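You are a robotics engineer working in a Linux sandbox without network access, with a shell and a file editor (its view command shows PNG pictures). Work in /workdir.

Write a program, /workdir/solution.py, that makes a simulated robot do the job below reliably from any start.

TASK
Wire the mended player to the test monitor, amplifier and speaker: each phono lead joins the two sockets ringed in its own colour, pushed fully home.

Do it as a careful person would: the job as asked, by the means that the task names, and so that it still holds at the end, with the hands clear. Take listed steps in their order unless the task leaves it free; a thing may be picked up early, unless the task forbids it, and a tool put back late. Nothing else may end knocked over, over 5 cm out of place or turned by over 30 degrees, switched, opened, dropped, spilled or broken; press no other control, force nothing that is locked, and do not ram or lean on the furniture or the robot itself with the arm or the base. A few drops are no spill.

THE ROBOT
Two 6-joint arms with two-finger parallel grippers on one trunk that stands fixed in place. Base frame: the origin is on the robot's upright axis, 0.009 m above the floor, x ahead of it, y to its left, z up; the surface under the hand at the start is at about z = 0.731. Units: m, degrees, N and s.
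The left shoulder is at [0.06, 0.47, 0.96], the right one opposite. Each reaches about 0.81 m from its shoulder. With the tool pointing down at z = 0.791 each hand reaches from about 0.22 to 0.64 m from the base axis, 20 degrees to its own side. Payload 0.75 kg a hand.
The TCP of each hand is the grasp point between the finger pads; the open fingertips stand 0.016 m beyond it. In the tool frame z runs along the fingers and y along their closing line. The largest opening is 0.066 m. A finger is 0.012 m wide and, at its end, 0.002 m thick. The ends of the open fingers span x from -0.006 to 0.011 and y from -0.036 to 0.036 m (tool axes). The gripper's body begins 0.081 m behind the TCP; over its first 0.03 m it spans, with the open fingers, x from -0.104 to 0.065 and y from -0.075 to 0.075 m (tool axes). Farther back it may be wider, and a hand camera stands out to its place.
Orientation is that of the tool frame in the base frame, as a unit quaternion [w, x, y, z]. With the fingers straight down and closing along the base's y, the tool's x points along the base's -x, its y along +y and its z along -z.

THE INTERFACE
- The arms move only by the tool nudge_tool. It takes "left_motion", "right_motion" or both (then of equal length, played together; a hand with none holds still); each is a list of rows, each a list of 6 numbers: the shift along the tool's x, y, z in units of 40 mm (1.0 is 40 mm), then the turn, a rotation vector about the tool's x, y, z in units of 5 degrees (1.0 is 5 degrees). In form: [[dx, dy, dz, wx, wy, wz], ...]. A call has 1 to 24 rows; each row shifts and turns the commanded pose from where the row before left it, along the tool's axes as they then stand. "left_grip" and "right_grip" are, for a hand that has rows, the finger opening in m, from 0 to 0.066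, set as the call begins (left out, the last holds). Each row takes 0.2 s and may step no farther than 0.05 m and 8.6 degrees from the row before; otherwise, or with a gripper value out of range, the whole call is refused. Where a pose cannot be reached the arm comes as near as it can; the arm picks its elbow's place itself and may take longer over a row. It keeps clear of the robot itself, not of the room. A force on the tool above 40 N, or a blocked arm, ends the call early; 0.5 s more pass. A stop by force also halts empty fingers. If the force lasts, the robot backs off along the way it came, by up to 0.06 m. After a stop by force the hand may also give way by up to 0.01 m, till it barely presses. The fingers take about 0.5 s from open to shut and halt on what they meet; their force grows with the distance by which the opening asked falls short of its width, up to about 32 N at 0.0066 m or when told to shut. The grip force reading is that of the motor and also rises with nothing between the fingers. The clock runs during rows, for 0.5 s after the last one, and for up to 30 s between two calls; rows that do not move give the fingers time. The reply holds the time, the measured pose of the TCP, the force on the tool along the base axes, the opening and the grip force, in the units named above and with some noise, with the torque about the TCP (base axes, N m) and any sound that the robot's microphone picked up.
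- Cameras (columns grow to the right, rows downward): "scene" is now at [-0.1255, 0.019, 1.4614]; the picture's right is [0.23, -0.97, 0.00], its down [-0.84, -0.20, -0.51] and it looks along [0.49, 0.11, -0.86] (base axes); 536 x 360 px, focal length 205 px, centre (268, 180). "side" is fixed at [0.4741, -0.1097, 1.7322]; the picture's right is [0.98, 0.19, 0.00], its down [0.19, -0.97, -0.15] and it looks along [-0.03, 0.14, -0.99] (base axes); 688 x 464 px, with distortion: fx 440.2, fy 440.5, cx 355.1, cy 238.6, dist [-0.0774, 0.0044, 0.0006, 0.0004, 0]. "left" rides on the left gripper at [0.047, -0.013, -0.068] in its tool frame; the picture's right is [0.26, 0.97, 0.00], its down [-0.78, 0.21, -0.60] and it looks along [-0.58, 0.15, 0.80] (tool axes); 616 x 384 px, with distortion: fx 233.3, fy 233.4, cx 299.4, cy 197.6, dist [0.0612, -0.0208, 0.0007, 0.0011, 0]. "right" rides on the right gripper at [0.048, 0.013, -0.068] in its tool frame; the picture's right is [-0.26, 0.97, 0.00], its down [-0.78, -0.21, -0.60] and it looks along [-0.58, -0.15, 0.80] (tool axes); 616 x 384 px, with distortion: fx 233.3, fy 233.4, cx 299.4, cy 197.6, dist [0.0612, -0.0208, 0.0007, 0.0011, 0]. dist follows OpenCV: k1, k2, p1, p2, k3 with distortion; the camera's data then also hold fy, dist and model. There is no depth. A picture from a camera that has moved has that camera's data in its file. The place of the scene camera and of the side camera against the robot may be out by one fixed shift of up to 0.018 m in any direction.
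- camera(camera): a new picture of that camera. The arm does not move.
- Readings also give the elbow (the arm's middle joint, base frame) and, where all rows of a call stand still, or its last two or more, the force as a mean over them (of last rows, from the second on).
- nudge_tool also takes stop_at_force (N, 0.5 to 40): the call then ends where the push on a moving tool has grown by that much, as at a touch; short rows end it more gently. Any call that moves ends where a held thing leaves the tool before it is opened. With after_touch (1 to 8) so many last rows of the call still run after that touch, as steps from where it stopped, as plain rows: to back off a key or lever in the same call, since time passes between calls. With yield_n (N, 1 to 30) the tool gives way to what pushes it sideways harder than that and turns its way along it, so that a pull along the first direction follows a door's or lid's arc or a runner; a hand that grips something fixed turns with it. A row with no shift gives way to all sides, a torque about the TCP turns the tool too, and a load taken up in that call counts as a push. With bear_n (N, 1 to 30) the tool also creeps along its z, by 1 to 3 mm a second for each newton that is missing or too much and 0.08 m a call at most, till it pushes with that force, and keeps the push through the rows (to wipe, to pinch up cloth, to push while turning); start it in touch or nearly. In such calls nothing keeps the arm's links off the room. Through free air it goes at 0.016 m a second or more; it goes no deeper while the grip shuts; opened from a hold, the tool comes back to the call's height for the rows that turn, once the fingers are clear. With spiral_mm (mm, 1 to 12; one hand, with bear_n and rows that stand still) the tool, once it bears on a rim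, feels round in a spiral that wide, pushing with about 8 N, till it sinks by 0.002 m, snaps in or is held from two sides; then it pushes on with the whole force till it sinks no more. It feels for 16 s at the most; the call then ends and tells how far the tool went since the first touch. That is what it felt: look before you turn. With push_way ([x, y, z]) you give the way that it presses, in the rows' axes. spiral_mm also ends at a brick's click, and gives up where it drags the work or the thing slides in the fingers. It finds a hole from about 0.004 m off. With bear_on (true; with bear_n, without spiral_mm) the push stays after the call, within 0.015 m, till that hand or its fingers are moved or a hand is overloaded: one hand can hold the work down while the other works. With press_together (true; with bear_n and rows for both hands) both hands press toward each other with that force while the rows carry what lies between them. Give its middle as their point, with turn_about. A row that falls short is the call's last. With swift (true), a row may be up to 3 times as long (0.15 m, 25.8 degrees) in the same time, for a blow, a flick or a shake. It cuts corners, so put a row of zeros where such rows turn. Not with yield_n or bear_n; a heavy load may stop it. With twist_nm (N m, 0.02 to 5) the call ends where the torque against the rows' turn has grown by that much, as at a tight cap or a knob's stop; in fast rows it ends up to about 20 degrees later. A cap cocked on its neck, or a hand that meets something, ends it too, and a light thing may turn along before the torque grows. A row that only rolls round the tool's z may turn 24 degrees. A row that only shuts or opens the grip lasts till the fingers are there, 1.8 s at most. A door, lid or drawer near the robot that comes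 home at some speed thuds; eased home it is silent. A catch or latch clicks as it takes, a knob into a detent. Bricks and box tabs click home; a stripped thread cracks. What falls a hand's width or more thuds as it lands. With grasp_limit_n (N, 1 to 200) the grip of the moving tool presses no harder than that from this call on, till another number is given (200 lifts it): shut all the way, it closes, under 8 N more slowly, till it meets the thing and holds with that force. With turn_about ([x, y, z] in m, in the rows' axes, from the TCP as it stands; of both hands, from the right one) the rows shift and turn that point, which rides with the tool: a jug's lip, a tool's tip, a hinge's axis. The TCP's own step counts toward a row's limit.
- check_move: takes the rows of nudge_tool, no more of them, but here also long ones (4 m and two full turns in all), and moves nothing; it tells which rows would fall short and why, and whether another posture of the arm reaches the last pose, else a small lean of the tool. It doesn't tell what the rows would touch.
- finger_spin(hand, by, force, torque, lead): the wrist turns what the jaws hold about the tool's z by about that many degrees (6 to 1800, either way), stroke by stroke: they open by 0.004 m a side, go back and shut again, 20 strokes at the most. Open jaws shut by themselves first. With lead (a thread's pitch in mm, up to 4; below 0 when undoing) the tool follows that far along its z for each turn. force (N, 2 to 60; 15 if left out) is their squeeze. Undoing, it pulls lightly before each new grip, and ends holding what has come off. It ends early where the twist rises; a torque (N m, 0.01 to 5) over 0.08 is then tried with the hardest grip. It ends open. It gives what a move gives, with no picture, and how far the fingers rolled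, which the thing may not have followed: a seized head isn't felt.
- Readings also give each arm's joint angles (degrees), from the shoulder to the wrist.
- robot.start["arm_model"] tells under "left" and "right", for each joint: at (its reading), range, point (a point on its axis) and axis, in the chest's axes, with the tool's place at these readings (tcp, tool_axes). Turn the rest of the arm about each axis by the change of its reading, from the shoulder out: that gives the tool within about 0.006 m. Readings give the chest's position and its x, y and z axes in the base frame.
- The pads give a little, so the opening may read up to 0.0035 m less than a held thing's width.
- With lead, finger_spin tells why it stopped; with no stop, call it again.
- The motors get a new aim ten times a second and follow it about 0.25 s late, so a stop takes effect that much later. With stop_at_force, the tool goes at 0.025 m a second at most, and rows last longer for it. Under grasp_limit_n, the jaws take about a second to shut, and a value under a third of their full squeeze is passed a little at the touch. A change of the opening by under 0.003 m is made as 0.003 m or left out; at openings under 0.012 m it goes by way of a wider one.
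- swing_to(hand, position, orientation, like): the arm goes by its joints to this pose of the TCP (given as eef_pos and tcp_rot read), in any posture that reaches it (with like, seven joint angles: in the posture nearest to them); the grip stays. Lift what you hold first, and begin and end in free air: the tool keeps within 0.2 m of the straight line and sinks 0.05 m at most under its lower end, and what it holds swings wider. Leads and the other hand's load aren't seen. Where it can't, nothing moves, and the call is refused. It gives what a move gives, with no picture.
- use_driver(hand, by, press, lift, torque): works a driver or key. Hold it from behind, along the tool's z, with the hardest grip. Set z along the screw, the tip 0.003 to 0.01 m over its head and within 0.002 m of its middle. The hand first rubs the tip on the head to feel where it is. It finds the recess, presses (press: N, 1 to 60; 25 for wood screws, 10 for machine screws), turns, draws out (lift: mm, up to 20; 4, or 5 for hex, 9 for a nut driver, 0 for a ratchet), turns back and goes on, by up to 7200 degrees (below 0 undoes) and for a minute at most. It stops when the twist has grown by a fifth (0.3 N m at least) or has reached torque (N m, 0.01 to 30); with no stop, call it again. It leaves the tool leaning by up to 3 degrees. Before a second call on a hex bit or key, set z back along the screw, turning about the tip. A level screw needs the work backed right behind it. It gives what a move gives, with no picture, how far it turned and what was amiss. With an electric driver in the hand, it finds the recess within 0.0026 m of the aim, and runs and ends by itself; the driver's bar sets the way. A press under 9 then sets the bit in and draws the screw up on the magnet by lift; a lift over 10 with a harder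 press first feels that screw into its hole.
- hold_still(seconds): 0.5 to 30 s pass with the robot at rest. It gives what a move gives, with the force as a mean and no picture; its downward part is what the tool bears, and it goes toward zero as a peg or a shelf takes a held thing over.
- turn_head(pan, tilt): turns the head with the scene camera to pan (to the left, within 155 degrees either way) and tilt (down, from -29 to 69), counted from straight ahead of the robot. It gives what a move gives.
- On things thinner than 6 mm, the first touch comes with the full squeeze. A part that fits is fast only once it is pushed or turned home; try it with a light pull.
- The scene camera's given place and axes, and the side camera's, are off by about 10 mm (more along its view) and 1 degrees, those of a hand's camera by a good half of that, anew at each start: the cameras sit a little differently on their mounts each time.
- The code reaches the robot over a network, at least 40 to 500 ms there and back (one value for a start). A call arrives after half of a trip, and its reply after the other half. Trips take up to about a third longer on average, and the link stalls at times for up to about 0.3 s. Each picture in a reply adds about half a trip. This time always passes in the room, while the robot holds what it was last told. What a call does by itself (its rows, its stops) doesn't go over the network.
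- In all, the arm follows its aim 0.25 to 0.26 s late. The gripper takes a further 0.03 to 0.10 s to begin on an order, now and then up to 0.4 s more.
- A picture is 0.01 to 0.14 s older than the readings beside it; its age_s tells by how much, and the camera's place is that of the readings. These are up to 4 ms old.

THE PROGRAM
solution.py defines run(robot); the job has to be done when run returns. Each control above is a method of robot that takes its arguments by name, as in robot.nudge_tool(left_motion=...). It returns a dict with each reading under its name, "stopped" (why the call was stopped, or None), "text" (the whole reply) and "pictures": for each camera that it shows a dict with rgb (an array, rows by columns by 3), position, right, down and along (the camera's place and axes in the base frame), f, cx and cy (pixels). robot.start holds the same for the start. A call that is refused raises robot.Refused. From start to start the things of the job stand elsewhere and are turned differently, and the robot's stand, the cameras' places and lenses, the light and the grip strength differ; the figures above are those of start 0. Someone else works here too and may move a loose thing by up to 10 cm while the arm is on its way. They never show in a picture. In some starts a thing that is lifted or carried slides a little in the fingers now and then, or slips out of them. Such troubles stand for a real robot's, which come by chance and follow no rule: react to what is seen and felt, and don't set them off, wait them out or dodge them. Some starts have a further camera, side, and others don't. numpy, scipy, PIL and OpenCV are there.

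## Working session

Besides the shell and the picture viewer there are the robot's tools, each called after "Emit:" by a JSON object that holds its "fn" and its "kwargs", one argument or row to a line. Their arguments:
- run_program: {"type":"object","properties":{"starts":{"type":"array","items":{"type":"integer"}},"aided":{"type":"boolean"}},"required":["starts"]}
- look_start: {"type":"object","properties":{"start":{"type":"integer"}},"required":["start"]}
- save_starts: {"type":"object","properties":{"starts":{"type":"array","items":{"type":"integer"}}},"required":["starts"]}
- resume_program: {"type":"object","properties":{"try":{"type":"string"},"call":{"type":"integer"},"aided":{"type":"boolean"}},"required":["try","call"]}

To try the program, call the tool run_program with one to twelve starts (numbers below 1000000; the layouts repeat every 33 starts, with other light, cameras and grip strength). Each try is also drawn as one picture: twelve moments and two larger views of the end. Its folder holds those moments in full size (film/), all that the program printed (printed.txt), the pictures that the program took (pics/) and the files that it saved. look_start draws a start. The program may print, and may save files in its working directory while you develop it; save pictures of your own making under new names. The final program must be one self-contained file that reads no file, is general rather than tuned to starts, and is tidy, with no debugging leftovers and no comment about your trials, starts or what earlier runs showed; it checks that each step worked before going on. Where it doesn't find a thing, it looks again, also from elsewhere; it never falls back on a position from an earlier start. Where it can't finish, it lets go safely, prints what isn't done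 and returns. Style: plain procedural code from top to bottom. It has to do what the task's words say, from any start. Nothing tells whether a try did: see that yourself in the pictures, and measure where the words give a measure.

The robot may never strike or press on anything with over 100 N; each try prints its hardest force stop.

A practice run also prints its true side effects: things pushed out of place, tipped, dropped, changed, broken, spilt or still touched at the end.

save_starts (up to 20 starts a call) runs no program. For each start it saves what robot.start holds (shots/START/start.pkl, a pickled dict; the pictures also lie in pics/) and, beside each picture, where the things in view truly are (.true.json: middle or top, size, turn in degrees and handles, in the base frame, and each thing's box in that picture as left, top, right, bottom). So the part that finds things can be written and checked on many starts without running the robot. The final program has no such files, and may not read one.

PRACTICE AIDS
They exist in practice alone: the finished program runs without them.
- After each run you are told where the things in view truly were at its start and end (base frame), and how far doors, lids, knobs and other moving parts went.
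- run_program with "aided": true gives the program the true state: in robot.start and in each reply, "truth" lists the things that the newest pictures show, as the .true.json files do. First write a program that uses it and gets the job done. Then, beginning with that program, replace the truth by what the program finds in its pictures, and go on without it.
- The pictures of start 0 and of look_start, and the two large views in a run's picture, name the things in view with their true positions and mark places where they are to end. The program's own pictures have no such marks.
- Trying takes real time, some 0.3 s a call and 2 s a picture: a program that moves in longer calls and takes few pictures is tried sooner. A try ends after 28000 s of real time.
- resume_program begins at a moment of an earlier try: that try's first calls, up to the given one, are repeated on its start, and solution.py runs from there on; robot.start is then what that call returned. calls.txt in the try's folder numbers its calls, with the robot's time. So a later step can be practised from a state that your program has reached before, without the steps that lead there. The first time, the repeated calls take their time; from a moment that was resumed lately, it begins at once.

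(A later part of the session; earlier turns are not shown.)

```bash
cd /workdir && cat dev/p5_plan.py dev/p6_handling.py
```

```text
# ---------------------------------------------------------------- planning

# Leans of the fingers (degrees) with which a plug can be pushed in, and what each costs.
PUSH_LEANS = {35: 0.0, 43: 0.15, 27: 0.25}
# What it costs to lay a plug down elsewhere first.
DETOUR = 2.9
# The heights through which a trapped lead is drawn out; at the last it hangs free.
DRAW_RISES = np.arange(0.16, 0.57, 0.02)
# The picks and pushes that have failed, and the leads that were moved, have snagged or were drawn out.
TRIED = {"picks": [], "pushes": [], "moves": [], "snags": [], "draws": []}


def heading_of(axis):
    return np.arctan2(axis[1], axis[0])


def grip_pose(plug, lean, turn, roll):
    """The tool's pose round a lying plug, with the lowest corner of the fingers just off the mat."""
    centre, heading = plug["centre"] - 0.0025 * plug["axis"], heading_of(plug["axis"]) + np.radians(turn)
    axes = tool_axes(heading, lean, roll)
    lowest = ((finger_points(AJAR)[:, :4] - FINGERTIP) @ axes[2]).min()
    down = tool_axes(heading, 0, roll)[:, 2]
    return centre + (BARREL_RADIUS - 0.001 + lowest) * down - axes @ FINGERTIP, axes


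def push_options(socket):
    """The ways to stand at a socket with its plug pushed home."""
    place, yaw = socket_pose(socket)
    options = []
    for hand, lean, roll in itertools.product(HANDS, PUSH_LEANS, (0, -12, 12, -24, 24)):
        axes = tool_axes(yaw, lean, roll)
        for cost, joints in reaches(hand, place - 0.016 * direction(yaw) - axes @ FINGERTIP, axes, AJAR):
            cost += PUSH_LEANS[lean] + abs(roll) / 40 + 0.4 * TRIED["pushes"].count((socket, hand, lean))
            options.append(dict(socket=socket, hand=hand, lean=lean, roll=roll, joints=joints, cost=cost))
    return options


def failed_grips(plug):
    """The grips that have failed on a plug where it now lies."""
    return [grip for centre, grip in TRIED["picks"] if length(centre - plug["centre"]) < 0.02]


def pick_options(plug, grips):
    """The ways to take a lying plug. Fingers that come askew turn it into line as they shut."""
    options = []
    for hand, lean, turn, roll in grips:
        skew = abs((turn + 90) % 180 - 90)
        opening = NARROW + 0.00045 * skew
        for cost, joints in reaches(hand, *grip_pose(plug, lean, turn, roll), opening):
            cost += (skew / 35) ** 2 + abs(roll) / 12 + failed_grips(plug).count((hand, turn))
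            options.append(dict(plug=plug, hand=hand, lean=lean, turn=turn, roll=roll, joints=joints,
                                opening=opening, cost=cost))
    return options


def any_picks(plug, ends=(0, 180)):
    """All the ways to take a lying plug, facing its pin or its cord, the best first."""
    turns = np.add.outer(ends, [0, -20, 20, -40, 40, -55, 55]).ravel()
    return sorted(pick_options(plug, itertools.product(HANDS, (43, 30, 15, 0, -20), turns, (0, -10, 10))),
                  key=lambda pick: pick["cost"])


def direct_jobs(plug, pushes, turns=(0, -15, 15, -30, 30)):
    """The ways to take a plug straight to a socket, as (cost, pick, push)."""
    pushes = [push for push in pushes if SOCKET_COLOUR[push["socket"]] == plug["colour"]]
    grips = dict.fromkeys((push["hand"], push["lean"], turn, 0) for push in pushes for turn in turns)
    return [(pick["cost"] + push["cost"] + swing(pick["joints"], push["joints"]), pick, push)
            for pick in pick_options(plug, grips) for push in pushes
            if (pick["hand"], pick["lean"]) == (push["hand"], push["lean"])]


def covering(plug, plugs, centre, axis):
    """How many other lying plugs this one and its cord would come to cover from a new place."""
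    bends = [centre + 0.02 * axis, centre - 0.09 * axis, plug["centre"] - 0.12 * plug["axis"]]
    cord = np.linspace(bends[:2], bends[1:], 20).reshape(-1, 3)
    return sum(np.clip(2 - length((cord - other["centre"])[:, :2]).min() / 0.022, 0, 1)
               for other in plugs if other is not plug)


def blocking(socket, plug):
    """From 0 to 1: how hard a lying plug will be to reach once this socket is filled."""
    place, yaw = socket_pose(socket)
    return np.interp(length((place - 0.035 * direction(yaw) - plug["centre"])[:2]), [0.04, 0.07], [1, 0])


def burying(colour, plugs):
    """A cost for the other leads' plugs that will lie under the lead of this colour once it is plugged in."""
    ends = [socket for socket in SOCKETS if SOCKET_COLOUR[socket] == colour]
    left, right = (socket_pose(socket)[0][1] for socket in ends)
    return sum(0.5 * (right - 0.03 < plug["centre"][1] < left + 0.03) + 2 * max(blocking(end, plug) for end in ends)
               for plug in plugs if plug["colour"] != colour)


def pushes_for(plug, plugs, pushes):
    """The pushes that suit a plug, each made dearer by the trouble that it leaves to the lead's other end."""
    pushes = [push for push in pushes if SOCKET_COLOUR[push["socket"]] == plug["colour"]]
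    others = [job for twin in plugs if twin is not plug for job in direct_jobs(twin, pushes)]
    left = [min([DETOUR + 0.5] + [cost for cost, _, other in others if other["socket"] != push["socket"]])
            for push in pushes]
    return [dict(push, cost=push["cost"] + trouble - min(left)) for push, trouble in zip(pushes, left)]


def free_spot(picks, plugs, pushes, berth=0.0):
    """Where to lay a plug so that it can be taken straight to a socket, as (cost, pick, spot)."""
    plug = picks[0]["plug"]
    clutter = BENCH["clutter"][length(BENCH["clutter"] - plug["centre"]) > 0.025]
    spots = []
    for out, along in itertools.product(np.arange(0.09, 0.24, 0.02), np.arange(-0.42, 0.24, 0.02)):
        centre = on_bench(out, along) + BARREL_RADIUS * UP
        room = np.min(length(clutter - centre), initial=0.035)
        if centre[0] > 0.25 and all(length(centre - seat) < 0.32 for seat in seats(plug["colour"])):
            for heading in np.radians(np.arange(-90, 91, 30)):
                cost = (5 * (1 - room / 0.035) + 3 * length(centre - plug["centre"]) + 50 * max(berth - out, 0)
                        + 0.25 * abs(wrap(heading - heading_of(plug["axis"])))
                        + 2 * covering(plug, plugs, centre, direction(heading)))
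                spots.append((cost, dict(colour=plug["colour"], centre=centre, axis=direction(heading))))
    best = (np.inf, None, None)
    for cost, spot in sorted(spots, key=lambda entry: entry[0]):
        if cost + 0.6 + min(pick["cost"] for pick in picks) > best[0]:
            break
        onward = cheapest(direct_jobs(spot, pushes, turns=[0]))
        if onward and onward[0] < DETOUR:
            for pick in picks:
                for lay in pick_options(spot, [(pick["hand"], pick["lean"], 180 * (pick["turn"] > 90), 0)]):
                    moving = pick["cost"] + lay["cost"] + 2 * swing(pick["joints"], lay["joints"])
                    best = cheapest([best, (cost + 1.5 * onward[0] + moving, pick, lay)])
    return best


def open_pushes():
    return [push for socket in SOCKETS if socket not in BENCH["filled"] for push in push_options(socket)]


def over_entry(hand, entry, rise):
    """The tool's pose this far up from where a cord runs under a device, and a little way out from it."""
    back = BENCH["row"][2] + np.pi
    tcp = entry + 0.03 * direction(back) + rise * direction(back, np.radians(77))
    return tcp, tool_axes(heading_of(tcp - SHOULDER[hand]), 10 + 80 * rise)


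def cornered(plug):
    """Whether the fingers can't get round a plug. Next to a device one failed pick is enough to tell."""
    return len(failed_grips(plug)) > (gap_to_devices(plug["centre"]) > 0.05) or not any_picks(plug)


def choose_draw(plugs):
    """The pick for a lead that has to be drawn out, because it runs under a device or its other plug is cornered."""
    options = []
    for plug in plugs:
        moves, draws, snags = (TRIED[kind].count(plug["colour"]) for kind in ("moves", "draws", "snags"))
        twin = next((other for other in plugs if other is not plug and other["colour"] == plug["colour"]), None)
        if twin and draws < 2 and cornered(twin):
            if plug["entry"] is None:
                plug["entry"] = twin["centre"]
        elif plug["entry"] is None or moves and draws >= min(snags, 2):
            continue
        hands = [hand for hand in HANDS
                 if all(reaches(hand, *over_entry(hand, plug["entry"], rise), AJAR) for rise in DRAW_RISES[[0, -1]])]
        shorter = max(twin["run"] - plug["run"], 0) if twin else 0
        options += [(pick["cost"] - pick["lean"] / 100 + 30 * shorter, pick)
                    for pick in any_picks(plug, ends=[0]) if pick["hand"] in hands and len(failed_grips(plug)) < 2]
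    return cheapest(options)[1] if options else None


def choose_job(plugs):
    """The next pick and where it leads: a push, or a better place to lie.

    A lead that is begun is finished first, and then comes the one that will bury the fewest plugs."""
    ranked, all_pushes = [], open_pushes()
    for plug in plugs:
        picks, pushes = any_picks(plug), pushes_for(plug, plugs, all_pushes)
        if not picks or not pushes:
            continue
        blocks = [sum(blocking(socket, other) for other in plugs if other is not plug) for socket in SOCKETS]
        covers = [2 * covering(plug, plugs, socket_pose(socket)[0], direction(0)) + 2 * blocks[socket]
                  for socket in SOCKETS]
        job = cheapest([(cost + covers[push["socket"]], pick, push) for cost, pick, push in direct_jobs(plug, pushes)
                        if cost < DETOUR + picks[0]["cost"] and not plug["awkward"]])
        if job and blocks[job[2]["socket"]] > 0.9 and any(blocking(push["socket"], plug) > 0.9 for push in all_pushes):
            job = None
        rank = (burying(plug["colour"], plugs) - 2 * len(seats(plug["colour"])) + 3 * gap_to_devices(plug["centre"])
                + plug["crowded"] + len(failed_grips(plug)))
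        ranked.append((rank + (covers[job[2]["socket"]] if job else 0.5), job, picks, pushes))
    for _, job, picks, pushes in sorted(ranked, key=lambda entry: entry[0]):
        if not job:
            varied = {(pick["hand"], pick["lean"], pick["turn"] > 90, pick["joints"][4] > 0): pick
                      for pick in picks[::-1] if pick["cost"] < picks[0]["cost"] + 1.5}
            job = free_spot(list(varied.values()), plugs, pushes)
        if job[1]:
            return job[1:]
    return None, None


# ---------------------------------------------------- picking up and laying down

def way_out(hand, joints, opening):
    """The free way up from a low posture: straight up if there is room, else aslant."""
    tcp, axes = forward(hand, joints)
    ways = np.array([[x, 0, 0.045] for x in (0, -0.015, 0.015, -0.035, 0.035, 0.06)])
    return max(ways, key=lambda way: min(0.012, clearances(
        hand, np.linspace(joints, moved(hand, joints, tcp + way, axes), 5)[1:], opening).min()))


def measure_lying(views, plug, within):
    """A lying plug as the newest of these close views shows it, or None. Older ones add depth if it has lain still."""
    shots = [(view, camera_pose(view)) for view in views]
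    near = [found for found in find_plugs(views[-1], [plug["colour"]])
            if length(found["centre"] - plug["centre"]) < within and found["axis"] @ plug["axis"] > 0.9]
    spread = [0.01, 0.01, 0.0005, 0.3, 0.02, 0.3]
    newest = max((fit_plug(shots[-1:], guess, spread, (0.004, 0.003, 0.002, 0.001)) for guess in [plug] + near),
                 key=lambda fit: fit["share"])
    together = fit_plug(shots, newest, [0.01, 0.01, 0.001, 0.3, 0.01, 0.5])
    DEBUG(" look", len(near), (together["centre"] - plug["centre"]) * 1000, (together["centre"][2] - BENCH["table"]) * 1000, (together["axis"] - plug["axis"]) * 57, newest["share"], together["share"], together["halo"], views[-1]["opening"])
    seen = together if together["share"] > newest["share"] - 0.15 else newest
    sound = seen["share"] > 0.4 and seen["axis"] @ plug["axis"] > 0.9 and seen["centre"][2] > BENCH["table"] + 0.002
    return seen if sound and length(seen["centre"] - plug["centre"]) < within else None


def in_room(view, held):
    """A held plug's centre and axis in the base frame when this picture was taken."""
    tcp, axes = corrected(view["hand"], ARM[view["hand"]]["errors"], view["joints"], view["tcp"], view["axes"])
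    return tcp + axes @ held["centre"], axes @ held["axis"]


def measure_held(view, held):
    """The plug between the fingers, in the tool frame, allowing for its having slid or tilted."""
    frame, fits = plug_frame(held["axis"]), []
    for ahead, up, pitch in ((0, 0, 0), (0.005, 0, 0), (-0.005, 0, 0), (0, 0, 0.3), (0, 0, -0.3),
                             (0, 0.003, 0), (0, -0.003, 0)):
        guess = dict(held, centre=held["centre"] + [ahead, 0, up] @ frame, axis=direction(0, pitch) @ frame)
        fits.append(fit_plug([(view, ARM[view["hand"]]["mount"])], guess, [0.001, 0.0005, 0.001, 0.01, 0.05, 0.4]))
        if fits[0]["share"] > 0.8:
            break
    f = max(fits, key=lambda fit: fit["share"] + 0.12 * (fit is fits[0])); DEBUG(" held", (f["centre"] - held["centre"]) * 1000, (f["axis"] - held["axis"]) * 57, f["share"], f["halo"], len(fits))
    return max(fits, key=lambda fit: fit["share"] + 0.12 * (fit is fits[0]))


def well_held(held, lean):
    """Whether a plug sits in the fingers squarely enough to be pushed in."""
    axes = tool_axes(0, lean)
    ahead, _, up = axes @ (held["centre"] - FINGERTIP)
    return -0.007 < ahead < 0.011 and -0.002 < up < 0.008 and (axes @ held["axis"])[0] > np.cos(np.radians(16))


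def let_go(robot, hand, opening=AJAR):
    """Open the fingers and lift them away."""
    drive(robot, hand, [], opening, pause=2)
    tcp, axes = tool_pose(hand)
    step_to(robot, hand, tcp + way_out(hand, true_joints(hand), opening), axes, stride=0.012)


def fitting_pose(pick, plug):
    """The tool's pose round a plug that may be propped up at one end, tilted with it as far as there is room."""
    hand, tilt = pick["hand"], np.degrees(plug["axis"][2]).clip(-15, 15) * np.cos(np.radians(pick["turn"]))
    # One that hangs in the air would be squeezed out below the fingertips, so it is taken deeper.
    if plug["centre"][2] > BENCH["table"] + 0.025:
        plug = dict(plug, centre=plug["centre"] - 0.004 * UP)
    for share in (1, 0.7, 0.4, 0):
        pose = grip_pose(plug, pick["lean"] + share * tilt, pick["turn"], pick["roll"])
        if clearances(hand, moved(hand, pick["joints"], *pose), pick["opening"]).min() > 0.009:
            break
    return pose


def close_in(robot, pick):
    """From above a lying plug, bring the fingers down on both sides of its barrel. Gives it as last seen, or None.

    They come down shut and open just over the barrel, so that cords which hang above it stay outside them."""
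    hand, plug = pick["hand"], pick["plug"]
    drive(robot, hand, [], AJAR, pause=1)
    views = [take_picture(robot, hand)]
    seen = measure_lying(views, plug, 0.025)
    if not seen and not plug["awkward"] and not failed_grips(plug):
< truncated lines 276-277 >
...   plug = seen or plug
    tcp, axes = fitting_pose(pick, plug)
    drive(robot, hand, [], 0.0, pause=1)
    settle(robot, hand, tcp + 0.015 * UP, axes, 0.0025, rounds=3)
    drive(robot, hand, [], pick["opening"], pause=1)
    for within, stops in ((0.012, ((0.013, 0.001, 3), (0, 0.0015, 4))), (0.008, ((0, 0.003, 2),))):
        views.append(take_picture(robot, hand))
        plug = measure_lying(views, plug, within) or plug
        tcp, axes = fitting_pose(pick, plug)
        for height, tolerance, rounds in stops:
            if not settle(robot, hand, tcp + height * UP, axes, tolerance, rounds):
                return plug
            DEBUG(" at", height, (tool_pose(hand)[0] - tcp - height * UP) @ plug_frame(plug["axis"]).T * 1000, ARM[hand]["force"])
    return plug


def pick_up(robot, pick):
    """Take a lying plug by its barrel and lift it. Gives how it is held, or None."""
    hand, joints = pick["hand"], pick["joints"]
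    out, (tcp, axes) = way_out(hand, joints, AJAR), forward(hand, joints)
    take_turn(robot, hand)
    plug = travel(robot, hand, moved(hand, joints, tcp + out, axes), 0.0) and close_in(robot, pick)
    if not plug:
        return None
    drive(robot, hand, [], 0.0, pause=2)
    DEBUG(" shut", ARM[hand]["opening"] * 1000, ARM[hand]["force"])
    if not EMPTY < ARM[hand]["opening"] < OVERFULL:
        let_go(robot, hand, pick["opening"])
        return None
    tcp, axes = tool_pose(hand)
    held = dict(plug, centre=(plug["centre"] - tcp) @ axes * [1, 0, 1], axis=unit(plug["axis"] @ axes * [1, 0, 1]))
    step_to(robot, hand, tcp + out, axes, stride=0.012)
    if ARM[hand]["opening"] < EMPTY:
        let_go(robot, hand)
        return None
    seen = measure_held(take_picture(robot, hand), held)
    return seen if seen["share"] > 0.55 else held


def go_over(robot, spot, wary=True):
    """Carry the held plug to just above a place where it is to lie."""
    hand, (tcp, axes) = spot["hand"], forward(spot["hand"], spot["joints"])
    above = moved(hand, spot["joints"], tcp + way_out(hand, spot["joints"], AJAR), axes)
    return travel(robot, hand, above, wary=wary)


def lay_down(robot, pick, spot, height):
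    """Let the held plug go at this height over a spot or, if a cord holds it back, halfway back to where it lay."""
    hand, plug = pick["hand"], pick["plug"]
    if (ARM[hand]["snagged"] or not spot or not go_over(robot, spot)) and ARM[hand]["opening"] > SHUT:
        TRIED["snags"] += [plug["colour"]] * ARM[hand]["snagged"]
        halfway = plug["centre"] + (tool_pose(hand)[0] - plug["centre"]) * [0.5, 0.5, 0]
        spots = pick_options(dict(plug, centre=halfway), [(hand, pick["lean"], pick["turn"], pick["roll"])])
        spot = min(spots, key=lambda option: swing(pick["joints"], option["joints"]), default=pick)
        go_over(robot, spot, wary=False)
    if ARM[hand]["opening"] > SHUT:
        tcp, axes = forward(hand, spot["joints"])
        settle(robot, hand, tcp + height * UP, axes, 0.003)
    else:
        TRIED["snags"].append(plug["colour"])
    let_go(robot, hand)


def draw_out(robot, hand, plug):
    """Draw a held lead upward till it is free. That takes the device's weight off it instead of dragging it."""
    arm, slack, strained = ARM[hand], 0, 0
    starts = reaches(hand, *over_entry(hand, plug["entry"], DRAW_RISES[0]), AJAR)
    path = [min(starts, key=lambda start: start[0] + swing(true_joints(hand), start[1]))[1]]
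    if not travel(robot, hand, path[0], wary=bool(BENCH["filled"])):
        return
    for rise in DRAW_RISES[1:]:
        tcp, axes = over_entry(hand, plug["entry"], rise)
        if any(length(tcp - seat) > 0.36 for seat in seats(plug["colour"])):
            break
        path.append(moved(hand, path[-1], tcp, axes))
        if not drive(robot, hand, np.linspace(*path[-2:], 5)[1:] - arm["errors"][:6], pause=2):
            break
        DEBUG(" draw", rise, lag(hand) * 1000, arm["force"])
        slack = slack + 1 if lag(hand)[2] < 0.0065 and rise > plug["run"] + 0.02 else 0
        # A hard pull means that the device is tilting, which mustn't go far.
        strained += lag(hand)[2] > 0.026
        if slack == 3 or strained == 5:
            break
    drive(robot, hand, np.linspace(arm["aim"], path[-5:][0] - arm["errors"][:6], 12)[1:])


# -------------------------------------------------------------- plugging in

# Where the pin's tip is held, from its socket: back, toward the arm's own side and up.
TO_SEE_RING = np.array([[0.019, 0.022, 0.065], [0.019, 0.035, 0.09], [0.019, -0.04, 0.07], [0.045, 0.01, 0.1]])
TO_SEE_PLUG = np.array([[0.014, 0.024, 0.002], [0.014, -0.032, 0.002], [0.04, 0.015, 0.002]])


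def push_pose(push, place, held, short):
    """The tool's pose with the held plug in line with the socket, the barrel's centre this far from the ring."""
    way = direction(socket_pose(push["socket"])[1])
    axes = tool_axes(heading_of(way), push["lean"], push["roll"])
    axes = from_rotvec(np.cross(axes @ held["axis"], way)) @ axes
    return place - short * way - axes @ held["centre"], axes


def posture_at(push, place, held, offset):
    """The posture with the pin's tip this far from its socket, or None if there is no room for it."""
    hand, (tcp, axes) = push["hand"], push_pose(push, place, held, PIN_TIP)
    way, left = axes @ held["axis"], axes[:, 1]
    joints = moved(hand, push["joints"], tcp + offset @ np.array([-way, SIDE[hand] * left, np.cross(way, left)]), axes)
    return joints if clearances(hand, joints, OVERFULL)[:len(GRIPPER)].min() > 0 else None


def views_round(robot, push, place, held, offsets):
    """Pictures, one at a time, with the held plug at these offsets from its socket."""
    hand = push["hand"]
    for offset in offsets:
        joints = posture_at(push, place, held, offset)
        if joints is not None and travel(robot, hand, joints):
            yield take_picture(robot, hand)
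        if ARM[hand]["snagged"] or ARM[hand]["opening"] < EMPTY:
            break


def line_up(robot, push, held):
    """Bring the pin just in front of its socket. Gives the socket's place and the held plug, or None."""
    hand, socket = push["hand"], push["socket"]
    for view in views_round(robot, push, socket_pose(socket)[0], held, TO_SEE_RING):
        follow_devices([view])
        expected, shots = socket_pose(socket)[0], [(view, in_room(view, held))]
        guesses = [expected] + [ring_position(ring) for ring in find_rings(view) if ring["colour"] == held["colour"]]
        fits = [fit_socket(shots, socket, guess) for guess in guesses if length(guess - expected) < 0.04]
        support, place, _ = max(fits, key=lambda fit: min(fit[0], 25))
        DEBUG(" ring", (place - expected) * 1000, support, len(guesses))
        if support >= 18:
            break
    else:
        return None
    # The plug is measured against the plain front, since the ring behind it would pass for part of it.
    for view in views_round(robot, push, place, held, TO_SEE_PLUG):
        seen = measure_held(view, held)
        if seen["share"] > 0.55:
            break
    else:
        return None
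    if not well_held(seen, push["lean"]) or posture_at(push, place, seen, [SEATED - PIN_TIP, 0, 0]) is None:
        DEBUG(" badly held", well_held(seen, push["lean"]))
        return None
    settle(robot, hand, *push_pose(push, place, seen, PIN_TIP + 0.012), 0.002)
    shots += [(near, in_room(near, seen)) for near in (view, take_picture(robot, hand))]
    place = fit_socket(shots, socket, place)[1]
    DEBUG(" ring", (place - expected) * 1000)
    settle(robot, hand, *push_pose(push, place, seen, PIN_TIP + 0.007), 0.001, rounds=10)
    return (place, seen) if ARM[hand]["opening"] > EMPTY else None


def push_home(robot, hand, home, way):
    """Push straight toward this place of the TCP, then ease off. Gives the outcome:
    "home" if the plug snapped in, "missed" if the pin didn't enter, "tipped" if the hand lurched, or else "stuck".

    The soft arm would sag under a plain push, so travel that fails to happen is turned into
    the joint deflections that give a force along the way alone."""
    arm, stride = ARM[hand], 0.002
    slopes = jacobian(hand, true_joints(hand))[:3]
    per_newton = way @ slopes / STIFFNESS
    give = way @ slopes @ per_newton
    snaps, load, asked, steps_left, outcome = arm["snaps"], 0.0, 0.0, 12, "stuck"
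    depth = (tool_pose(hand)[0] - home) @ way
    for step in range(90):
        off = tool_pose(hand)[0] - home
        gained, depth = off @ way - depth, off @ way
        ahead, *sways = (joint_step(hand, true_joints(hand), line, np.zeros(3)) for line in plug_frame(way))
        short = max(asked - gained, -load * give) if step > 1 else 0
        load += short / give
        firm = load > 27 or length(arm["force"]) > 33
        steps_left -= 4 * (arm["snaps"] > snaps) + firm
        if depth < -0.0075 and (load > 13 or abs(off[2]) > 0.0045):
            outcome = "missed"
        elif gained > 0.008 or abs(off[2]) > 0.0045:
            outcome = "tipped"
        KEEP('push', hand=hand, depth=depth + 0.011, aside=off - depth * way, way=way, est=load, snapped=arm["snaps"] > snaps)
        if outcome != "stuck" or steps_left <= 0 or depth > 0.025:
            break
        asked = 0 if firm else stride
        steer = 0.4 * (plug_frame(way)[1:] @ off * [load < 4, 1]) @ sways
        aim = arm["aim"] + (asked - short) * ahead + short / give * per_newton - steer
        if step == 0:
            arm["preload"] = STICTION * np.clip(2 * ahead, -1, 1)
        if load > 4:
            sway = sways[step % 2] * (0.0007 + 0.00004 * load)
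            done = drive(robot, hand, aim + np.outer([1, 1, -1, -1, 0], sway), pause=1)
        else:
            done = drive(robot, hand, [aim], pause=1, lead=0)
        if not done:
            break
    DEBUG(" pushed", step, depth * 1000, load, arm["force"], "home" if arm["snaps"] > snaps else outcome)
    ease_off(robot, hand)
    return "home" if arm["snaps"] > snaps else outcome


def look_at_socket(view, socket, swivel=0.1):
    """What a picture shows of a socket: "empty", "filled" or None if it is unclear.

    Also gives how far a plug stands proud, and notes where the device now is, for a push may have turned it."""
    follow_devices([view])
    (expected, yaw), camera, colour = socket_pose(socket), camera_pose(view), SOCKET_COLOUR[socket]
    way = direction(yaw)
    if any(ring["colour"] == colour and length(ring_position(ring) - expected) < 0.025 for ring in find_rings(view)):
        return "empty", 0

    def standing(place, spread):
        guesses = [dict(colour=colour, centre=place - (SEATED + run) * way, axis=way, halo=0)
                   for run in (0, 0.005, 0.01, -0.005)]
        return max((fit_plug([(view, camera)], guess, spread) for guess in guesses), key=lambda fit: fit["share"])

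    for aside in (0, 0.007, -0.007, 0.014, -0.014):
        plug = standing(expected + aside * plug_frame(way)[1], [0.005, 0.005, 0.0005, 0.03, 0.02, 0.4])
        if plug["share"] > 0.45:
            break
    else:
        DEBUG(" socket", socket, "no plug", SEAT(socket))
        return None, 0
    support, place, heading = max((fit_socket([(view, (plug["centre"], plug["axis"]))], socket, guess, swivel)
                                   for guess in (expected, plug["centre"] + SEATED * way)), key=lambda fit: fit[0])
    plug = standing(place, [0.005, 0.0003, 0.00005, 0.01, 0.005, 0.4])
    proud = (place - plug["centre"]) @ way - SEATED
    DEBUG(" socket", socket, (place - expected) * 1000, (heading - yaw) * 57.3, support, "proud", proud * 1000, plug["share"], SEAT(socket))
    if support < 15 or plug["share"] < 0.4:
        return None, 0
    turned = support > 24 and abs(heading - yaw) > 0.04
    BENCH["devices"][SOCKET_DEVICE[socket]] = device_pose(socket, place, heading if turned else yaw)
    return "filled", proud


def grip_in_socket(robot, socket, proud):
    """Shut the fingers squarely round a plug that stands proud of its socket. Gives the hand, or None."""
    push = min(push_options(socket), key=lambda option: option["cost"], default=None)
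    if not push:
        return None
    hand, leaned = push["hand"], tool_axes(0, push["lean"])
    TRIED["pushes"].append((socket, hand, push["lean"]))
    held = dict(centre=FINGERTIP + [0.003, 0, 0.004] @ leaned, axis=leaned[0])
    tcp, axes = push_pose(push, socket_pose(socket)[0], held, SEATED + proud)
    take_turn(robot, hand)
    if not travel(robot, hand, moved(hand, push["joints"], tcp + 0.035 * UP, axes), AJAR):
        return None
    look_at_socket(take_picture(robot, hand), socket)
    settle(robot, hand, *push_pose(push, socket_pose(socket)[0], held, SEATED + proud), 0.001)
    drive(robot, hand, [], 0.0, pause=2)
    DEBUG(" regrip", ARM[hand]["opening"] * 1000); take_picture(robot, hand)
    return hand


def press_in(robot, socket, proud):
    """Push a plug that is in its socket once more, and note how it then sits."""
    was_home = BENCH["filled"].pop(socket, None) == "home"
    hand = grip_in_socket(robot, socket, proud)
    BENCH["filled"][socket] = "stuck"
    if not hand:
        return
    way, opening = direction(socket_pose(socket)[1]), ARM[hand]["opening"]
    snapped = EMPTY < opening < OVERFULL and push_home(robot, hand, tool_pose(hand)[0] + proud * way, way) == "home"
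    let_go(robot, hand)
    seen, proud = look_at_socket(take_picture(robot, hand), socket)
    if seen == "empty" or not seen and opening < SHUT:
        del BENCH["filled"][socket]
    elif snapped or was_home and seen and proud < 0.001:
        BENCH["filled"][socket] = "home"


def plug_in(robot, push, held):
    """Push the held plug into its socket and let go. False if it didn't enter and is still held, or was lost."""
    hand, socket = push["hand"], push["socket"]
    way = direction(socket_pose(socket)[1])
    lined_up = line_up(robot, push, held)
    if not lined_up:
        return False
    home, axes = push_pose(push, *lined_up, SEATED)
    outcome = push_home(robot, hand, home, way)
    if outcome == "tipped":
        # Backing off with a plug that is in after all would drag the device along.
        seen = measure_held(take_picture(robot, hand), lined_up[1])
        outcome = "stuck" if seen["share"] > 0.4 and well_held(seen, push["lean"]) else "missed"
    if outcome == "missed":
        step_to(robot, hand, tool_pose(hand)[0] - 0.02 * way, axes)
        DEBUG(" missed"); take_picture(robot, hand)
        return False
    # A device that was pushed back lies as far beyond its old place as the hand went.
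    slid = max((tool_pose(hand)[0] - home) @ way - 0.003, 0)
    BENCH["devices"][SOCKET_DEVICE[socket], :2] += (lined_up[0] - socket_pose(socket)[0] + slid * way)[:2]
    let_go(robot, hand)
    BENCH["filled"][socket] = outcome
    if look_at_socket(take_picture(robot, hand), socket)[0] == "empty":
        del BENCH["filled"][socket]
    return True
```

```bash
cd /workdir && ls runs/021_start1003/pics | grep png | sort -n | sed -n 20,45p | tr '\n' ' '; cat > tmp/v.py <<'E'
import sys,cv2,numpy as np,glob
T=[]
for a in sys.argv[1:]:
    r,ids=a.split('=');run,s=r.split(':')
    for i in ids.split(','):
        f=glob.glob(f'runs/{run}_start{s}/film/{i[1:]}_*.png')[0] if i[0]=='f' else (glob.glob(f'runs/{run}_start{s}/pics/{i}.png')+glob.glob(f'runs/{run}_start{s}/pics/{i.zfill(3)}_*.png'))[0]
        im=cv2.imread(f)
        if 'left' in f or 'right' in f: im=im[::-1,::-1]
        im=cv2.resize(np.ascontiguousarray(im),(616,384));cv2.putText(im,f'{r} {i}',(3,14),0,0.5,(255,255,0),1);T.append(im)
T+=[0*T[0]]*(len(T)%2)
cv2.imwrite('tmp/a.png',np.vstack([np.hstack(T[i:i+2]) for i in range(0,len(T),2)]))
E
rm -f tmp/a.png; python3 tmp/v.py 021:1003=000_side,53,80,f02,111,f03
```

```text
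048_right.png 051_right.png 053_right.png 057_left.png 060_left.png 066_right.png 070_right.png 076_right.png 080_right.png 111_right.png 113_right.png 117_right.png 119_right.png 121_right.png 125_left.png 127_left.png 133_right.png 138_right.png 141_right.png 144_right.png 167_right.png 171_right.png 174_right.png 211_right.png 215_right.png 217_right.png 
```

View /workdir/tmp/a.png

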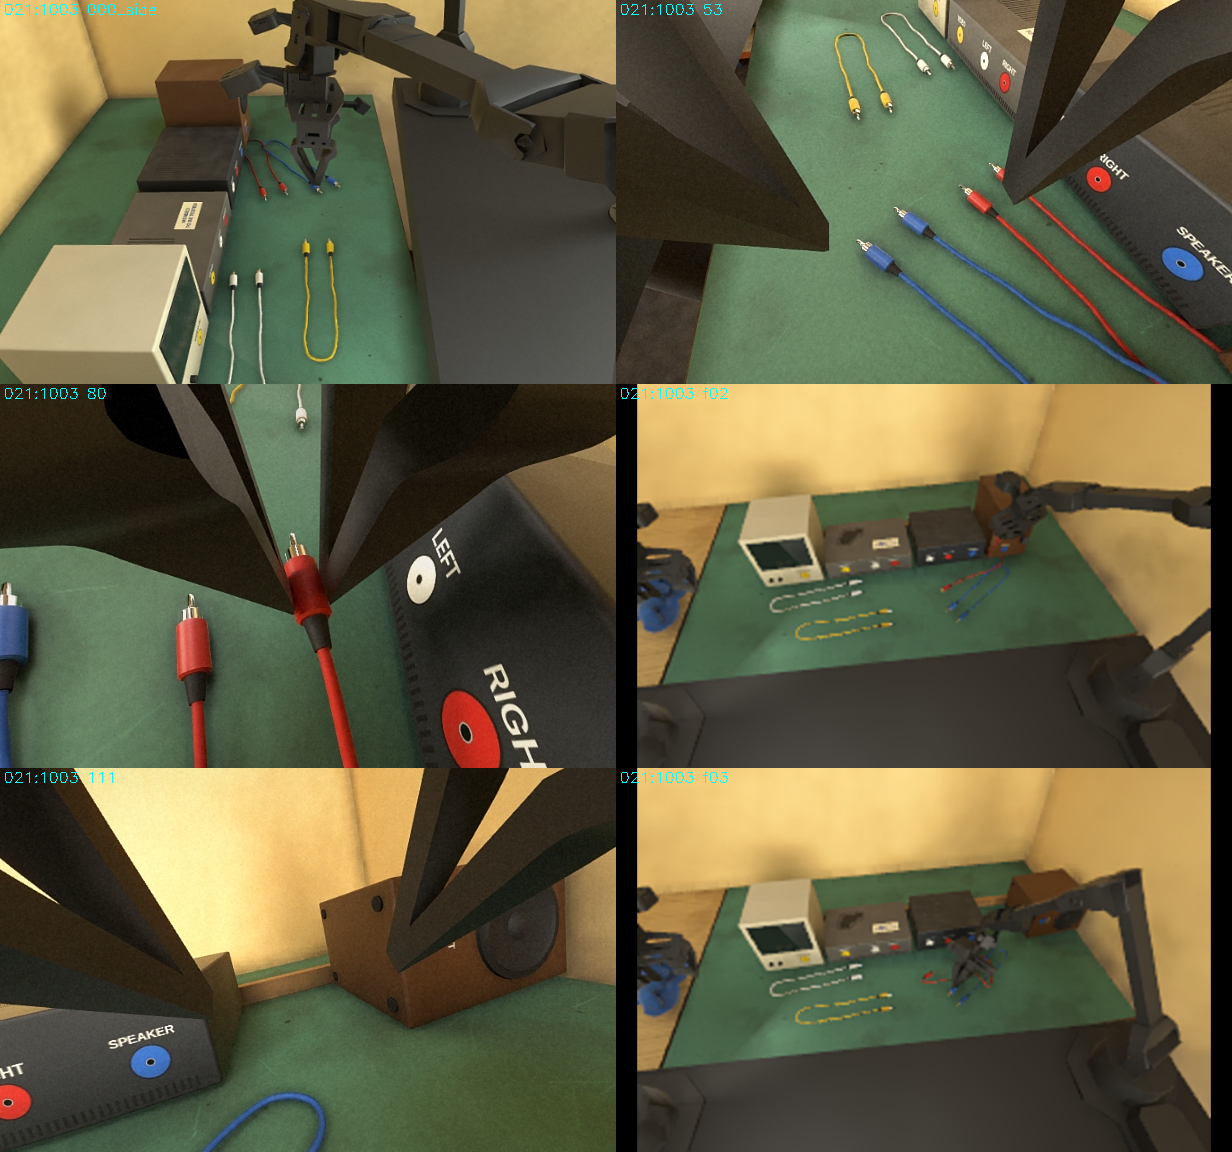

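```bash
cd /workdir && cat dev/debug.py; cat dev/load.py; cat dev/devs.py
```

```text
# ---- dev-only logging
import time as _tm, pickle as _pk, traceback as _tb
np.set_printoptions(precision=1, suppress=True, linewidth=200)
LOG = []; TRUTH = {}; NCALL = [0]
def DEBUG(*a): print('[%d]' % NCALL[0], *[round(float(x), 3) if isinstance(x, (float, np.floating)) else x for x in a])
def KEEP(kind, **k):
    import copy
    LOG.append(dict(kind=kind, call=NCALL[0], arm=copy.deepcopy(ARM), bench=copy.deepcopy({a: b for a, b in BENCH.items() if a not in ('clutter',)}), truth=TRUTH.get('all'), **k))
_V = [0]
def VARIANT():
    _V[0] += 1; return 27
def SEAT(socket):
    T = TRUTH.get('all') or []
    d = [t for t in T if DEVICE_NAMES[SOCKET_DEVICE[socket]] in t['name']]
    if not d: return ''
    F = plug_frame(direction(np.radians(d[0]['yaw'] + 90)))
    P = [((np.array(t['centre']) - d[0]['centre']) @ F.T - [-[.1014, .105, .105, .1045][SOCKET_DEVICE[socket]], SOCKET_OFFSET[socket], 0.036 - d[0]['size'][2] / 2], t['tilt']) for t in T if t['name'] == SOCKET_COLOUR[socket] + ' phono plug']
    if not P: return ''
    p = min(P, key=lambda p: length(p[0]))
    return 'TRUE %s tilt %d' % (p[0] * 1000, p[1])
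class _R:
    def __init__(s, r): s._r = r; s.start = r.start; s.Refused = r.Refused
    def __getattr__(s, n):
        f = getattr(s._r, n)
        def g(**k):
            r = f(**k); NCALL[0] += 1
            if NCALL[0] > 1900: raise RuntimeError('too long')
            if n == 'camera':
                TRUTH['all'] = r.get('truth'); TRUTH['raw'] = r['pictures'][k['camera']]['rgb']
            else:
                extra = [l for l in r['text'].split('\n') if l and not l.startswith(('left_', 'right_', 'chest', 'head', 't:', 'left joints allow', 'right joints allow', 'stops so far'))]
                if r.get('stopped') or extra: DEBUG('  !!', r.get('stopped'), extra)
            return r
        return g
_tp = take_picture
def take_picture(robot, hand):
    v = _tp(robot, hand); v['id'] = NCALL[0]
    KEEP('view', view={k: x for k, x in v.items() if k != 'rgb'}, scale=float(v['rgb'].mean() / TRUTH['raw'].mean()))
    return v
_run = run
def run(robot):
    try: _run(_R(robot))
    except Exception: print(_tb.format_exc())
    DEBUG('cpu', _tm.process_time()); KEEP('end'); _pk.dump(LOG, open('log.pkl', 'wb')); print(' ' * 3000)
def describe(o): return "%s %s/%s/%s c%.1f q%s" % (o["hand"], o["lean"], o.get("turn"), o["roll"], o["cost"], np.degrees(o["joints"]).round().astype(int)), o.get("socket") if "socket" in o else (o["plug"]["colour"], (o["plug"]["centre"][:2] * 1000).round().tolist(), round(heading_of(o["plug"]["axis"]) * 57.3))
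# exec(open('dev/load.py').read()); E=load('007_start0') -> {call id: entry}; v=use(E[id]) restores ARM/BENCH and gives the view
import pickle,glob,os,sys,time
for _f in sorted(glob.glob('/workdir/dev/p[0-9]*.py')):exec(open(_f).read())
exec(open('/workdir/tmp/plot.py').read())
np.set_printoptions(precision=2,suppress=True,linewidth=200)
DEBUG=KEEP=lambda *a,**k:0
def load(d):
    d=glob.glob('/workdir/runs/'+d.replace(':','_start'))[0];L=pickle.load(open(d+'/log.pkl','rb'))
    F=sorted([f for f in glob.glob(d+'/pics/*.png') if '/000_' not in f and f.endswith(('left.png','right.png'))],key=lambda f:int(os.path.basename(f).split('_')[0]))
    V=[e for e in L if e['kind']=='view']
    for e,f in zip(V,F):e['file']=f
    load.all=L
    return {e['call']:e for e in V}
def use(e,state=None):
    st=state or e
    for h in HANDS:ARM[h].clear();ARM[h].update(st['arm'][h])
    BENCH.clear();BENCH.update(st['bench']);BENCH['devices']=BENCH['devices'].copy();BENCH.setdefault('row',BENCH['devices'][1].copy())
    raw=cv2.imread(e['file']);return dict(e['view'],rgb=np.float32(raw[:,:,::-1]*e['scale']),raw=raw)
def crop(v,c=None,size=160,zoom=2,marks=(),text=''):
    c=np.round(pixels(v,ARM[v['hand']]['mount'],np.array([0.004,0,0.0135])) if c is None else c)
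    im=cv2.resize(cv2.getRectSubPix(v['raw'],(size+1,size+1),tuple(map(float,c))),None,fx=zoom,fy=zoom,interpolation=cv2.INTER_CUBIC)
    for k,m in enumerate(marks):
        for q in np.reshape(m,(-1,2)):cv2.circle(im,tuple(np.round(((q-c+size/2+.5)*zoom-.5)*16).astype(int)),16,[(255,0,255),(255,255,0),(0,255,0)][k%3],-1,16,4)
    im=np.ascontiguousarray(im[::-1,::-1]);cv2.putText(im,f"{v.get('id','')} {text}",(3,12),0,0.42,(255,255,0),1);return im
# devs.py RUN:START : true device moves
exec(open('/workdir/dev/load.py').read())
for d in sys.argv[1:]:
  E=load(d);last={}
  for i in sorted(E):
    for t in E[i]['truth'] or []:
        k=[k for k,n in enumerate(DEVICE_NAMES) if n in t['name']]
        if not k:continue
        now=np.r_[np.array(t['centre'])*1000,t['yaw']*2,t['tilt']*2];k=k[0]
        if k in last and abs(now-last[k][1]).max()>4:print(d,'%d-%d'%(last[k][0],i),DEVICE_NAMES[k],((now-last[k][1])/[1,1,1,2,2]).round().astype(int));last[k]=(i,now)
        else:last[k]=(i,last.get(k,(0,now))[1])
```

```bash
cd /workdir && cat > tmp/d1.py <<'E'
import glob,re,sys
for d in sorted(sum([glob.glob(f'runs/{r}_start*') for r in sys.argv[1:]],[]),key=lambda d:int(d.split('start')[1])%33):
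    s=int(d.split('start')[1]);cur=None
    for l in open(d+'/printed.txt'):
        if 'DRAW' in l: cur=[];head=re.search(r'===== (\w+) .*\((\w+)',l).groups()
        elif cur is not None and ' draw ' in l:
            v=[float(x) for x in re.findall(r'-?\d+\.?\d*',l.split('draw')[1])];cur.append(v)
        elif cur:
            print(d[5:8],s,'L',s%33,*head,' '.join('%.0f'%v[3] for v in cur));cur=None
E
python3 tmp/d1.py 016 017 019 020
```

```text
Traceback (most recent call last):
  File "/workdir/tmp/d1.py", line 5, in <module>
    if 'DRAW' in l: cur=[];head=re.search(r'===== (\w+) .*\((\w+)',l).groups()
                                ^^^^^^^^^^^^^^^^^^^^^^^^^^^^^^^^^^^^^^^^^^^^
AttributeError: 'NoneType' object has no attribute 'groups'
```

```bash
cd /workdir && sed -i "s/\\\\((\\\\w+)/\\\\('(\\\\w+)/; s/r'===== (.*)',l/r\"===== \1\",l/" tmp/d1.py && python3 - <<'E'
s=open('tmp/d1.py').read()
import re
i=s.index("head=");j=s.index(".groups()")
s=s[:i]+'''head=re.search(r"===== (\\w+) .*\\('(\\w+)",l)'''+s[j:]
open('tmp/d1.py','w').write(s)
E
python3 tmp/d1.py 014 015 016 017 019 020
```

```text
sed: -e expression #1, char 57: invalid reference \1 on 's' command's RHS
Traceback (most recent call last):
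  File "/workdir/tmp/d1.py", line 5, in <module>
    if 'DRAW' in l: cur=[];head=re.search(r'===== (\w+) .*\((\w+)',l).groups()
                                ^^^^^^^^^^^^^^^^^^^^^^^^^^^^^^^^^^^^^^^^^^^^
AttributeError: 'NoneType' object has no attribute 'groups'
```

```bash
cd /workdir && grep -n -A42 "^def cord_entry" dev/p3_plugs.py; grep -n -E "^(DEVICE|SOCKET|BENCH|AJAR|EMPTY|SHUT|FINGERTIP|PIN_TIP|BARREL|WIDE)" dev/p[23]*.py; grep -n "^def " dev/p[23]*.py | cut -d: -f3 | cut -c5- | tr '\n' ' '
```

```text
310:def cord_entry(top, plug):
311-    """Follow a plug's cord. Gives the place where it runs under a device, or None, and the free length."""
312-    image = thin_image(top, plug["colour"], 9).clip(0, 0.3)
313-    point, heading = plug["centre"] - 0.03 * plug["axis"], heading_of(-plug["axis"])
314-    turns, unseen = np.radians(np.arange(-30, 31, 5)), 0
315-    for run in np.arange(0.03, 0.3, 0.005):
316-        if gap_to_devices(point) < 0.001:
317-            return point, run
318-        ahead = point + np.outer([0.004, 0.008, 0.012], [1, 0, 0]) @ about("z", -heading - turns)
319-        scores = sample_top(image, ahead).mean(1) * (1 - 0.3 * turns ** 2)
320-        unseen = 0 if scores.max() > 0.04 else unseen + 1
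321-        if unseen > 3:
322-            break
323-        heading += 0 if unseen else turns[scores.argmax()]
324-        point = point + 0.005 * direction(heading)
325-    return None, 0.4
dev/p2_vision.py:6:DEVICE_NAMES = ("monitor", "player", "amplifier", "speaker")
dev/p2_vision.py:7:DEVICE_PLACE = np.array([0.235, 0.0, -0.255, -0.450])
dev/p2_vision.py:8:DEVICE_WIDTH = np.array([0.170, 0.260, 0.220, 0.130])
dev/p2_vision.py:9:DEVICE_HEIGHT = np.array([0.193, 0.069, 0.087, 0.203])
dev/p2_vision.py:12:SOCKETS = range(8)
dev/p2_vision.py:13:SOCKET_COLOUR = ("yellow", "yellow", "white", "red", "white", "red", "blue", "blue")
dev/p2_vision.py:14:SOCKET_DEVICE = np.array([0, 1, 1, 1, 2, 2, 2, 3])
dev/p2_vision.py:15:SOCKET_OFFSET = np.array([-0.035, 0.075, -0.015, -0.075, 0.070, 0.010, -0.070, 0.010])
dev/p2_vision.py:16:SOCKET_HEIGHT, RING_RADIUS = 0.037, 0.0115
dev/p2_vision.py:17:BENCH = {}
dev/p3_plugs.py:6:BARREL_RADIUS, BARREL_HALF, NECK_RADIUS, PIN_TIP = 0.0062, 0.012, 0.0043, 0.030
dev/p3_plugs.py:11:WIDE, AJAR, NARROW = 0.066, 0.028, 0.017
dev/p3_plugs.py:13:EMPTY, OVERFULL, SHUT = 0.0085, 0.0135, 0.002
dev/p3_plugs.py:14:FINGERTIP = np.array([0.004, 0, 0.016])
take_picture(robot, hand) picture_axes(picture) camera_pose(view) pixels(view, camera, points) rays(view, points) sample(image, points) strength(rgb, colour) find_edges(image, points, normals, reach) finger_outline(opening) fit_mount(hand, views) ellipse_points(ellipse) ring_outline(image, contour) find_rings(view) ring_position(ring) ring_misfit(position, axes, sights, centre, yaw) ring_pose(ring) socket_places(devices, height) socket_pose(socket) device_pose(socket, place, yaw) match_rings(rings, places, tolerance) guess_bench(rings) calibrate(rings, tolerance) follow_devices(views) finger_points(opening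) visible(view) colour_image(view, colour) edge_image(view, colour) barrel_outline(eye, centre, axis) fit_plug(shots, plug, spread, reaches=(0.003, 0.002, 0.001)) plug_frame(axis) gap_to_devices(points) mat_grid(height) thin_image(view, colour, size=41) seats(colour) behind_seated(eye, colour, point) probe(image, view, plug, offsets) tail_score(view, plug) colour_of(view, plug) on_mat(view, plug) crowding(view, plug) find_plugs(view, colours) fit_in_space(shots, colour, centre) barrel_votes(view, colour, points) search_space(views, colour, known, least_tail) fit_socket(shots, socket, place, swivel=0.001) top_view(views) sample_top(image, points) cord_entry(top, plug) 
```

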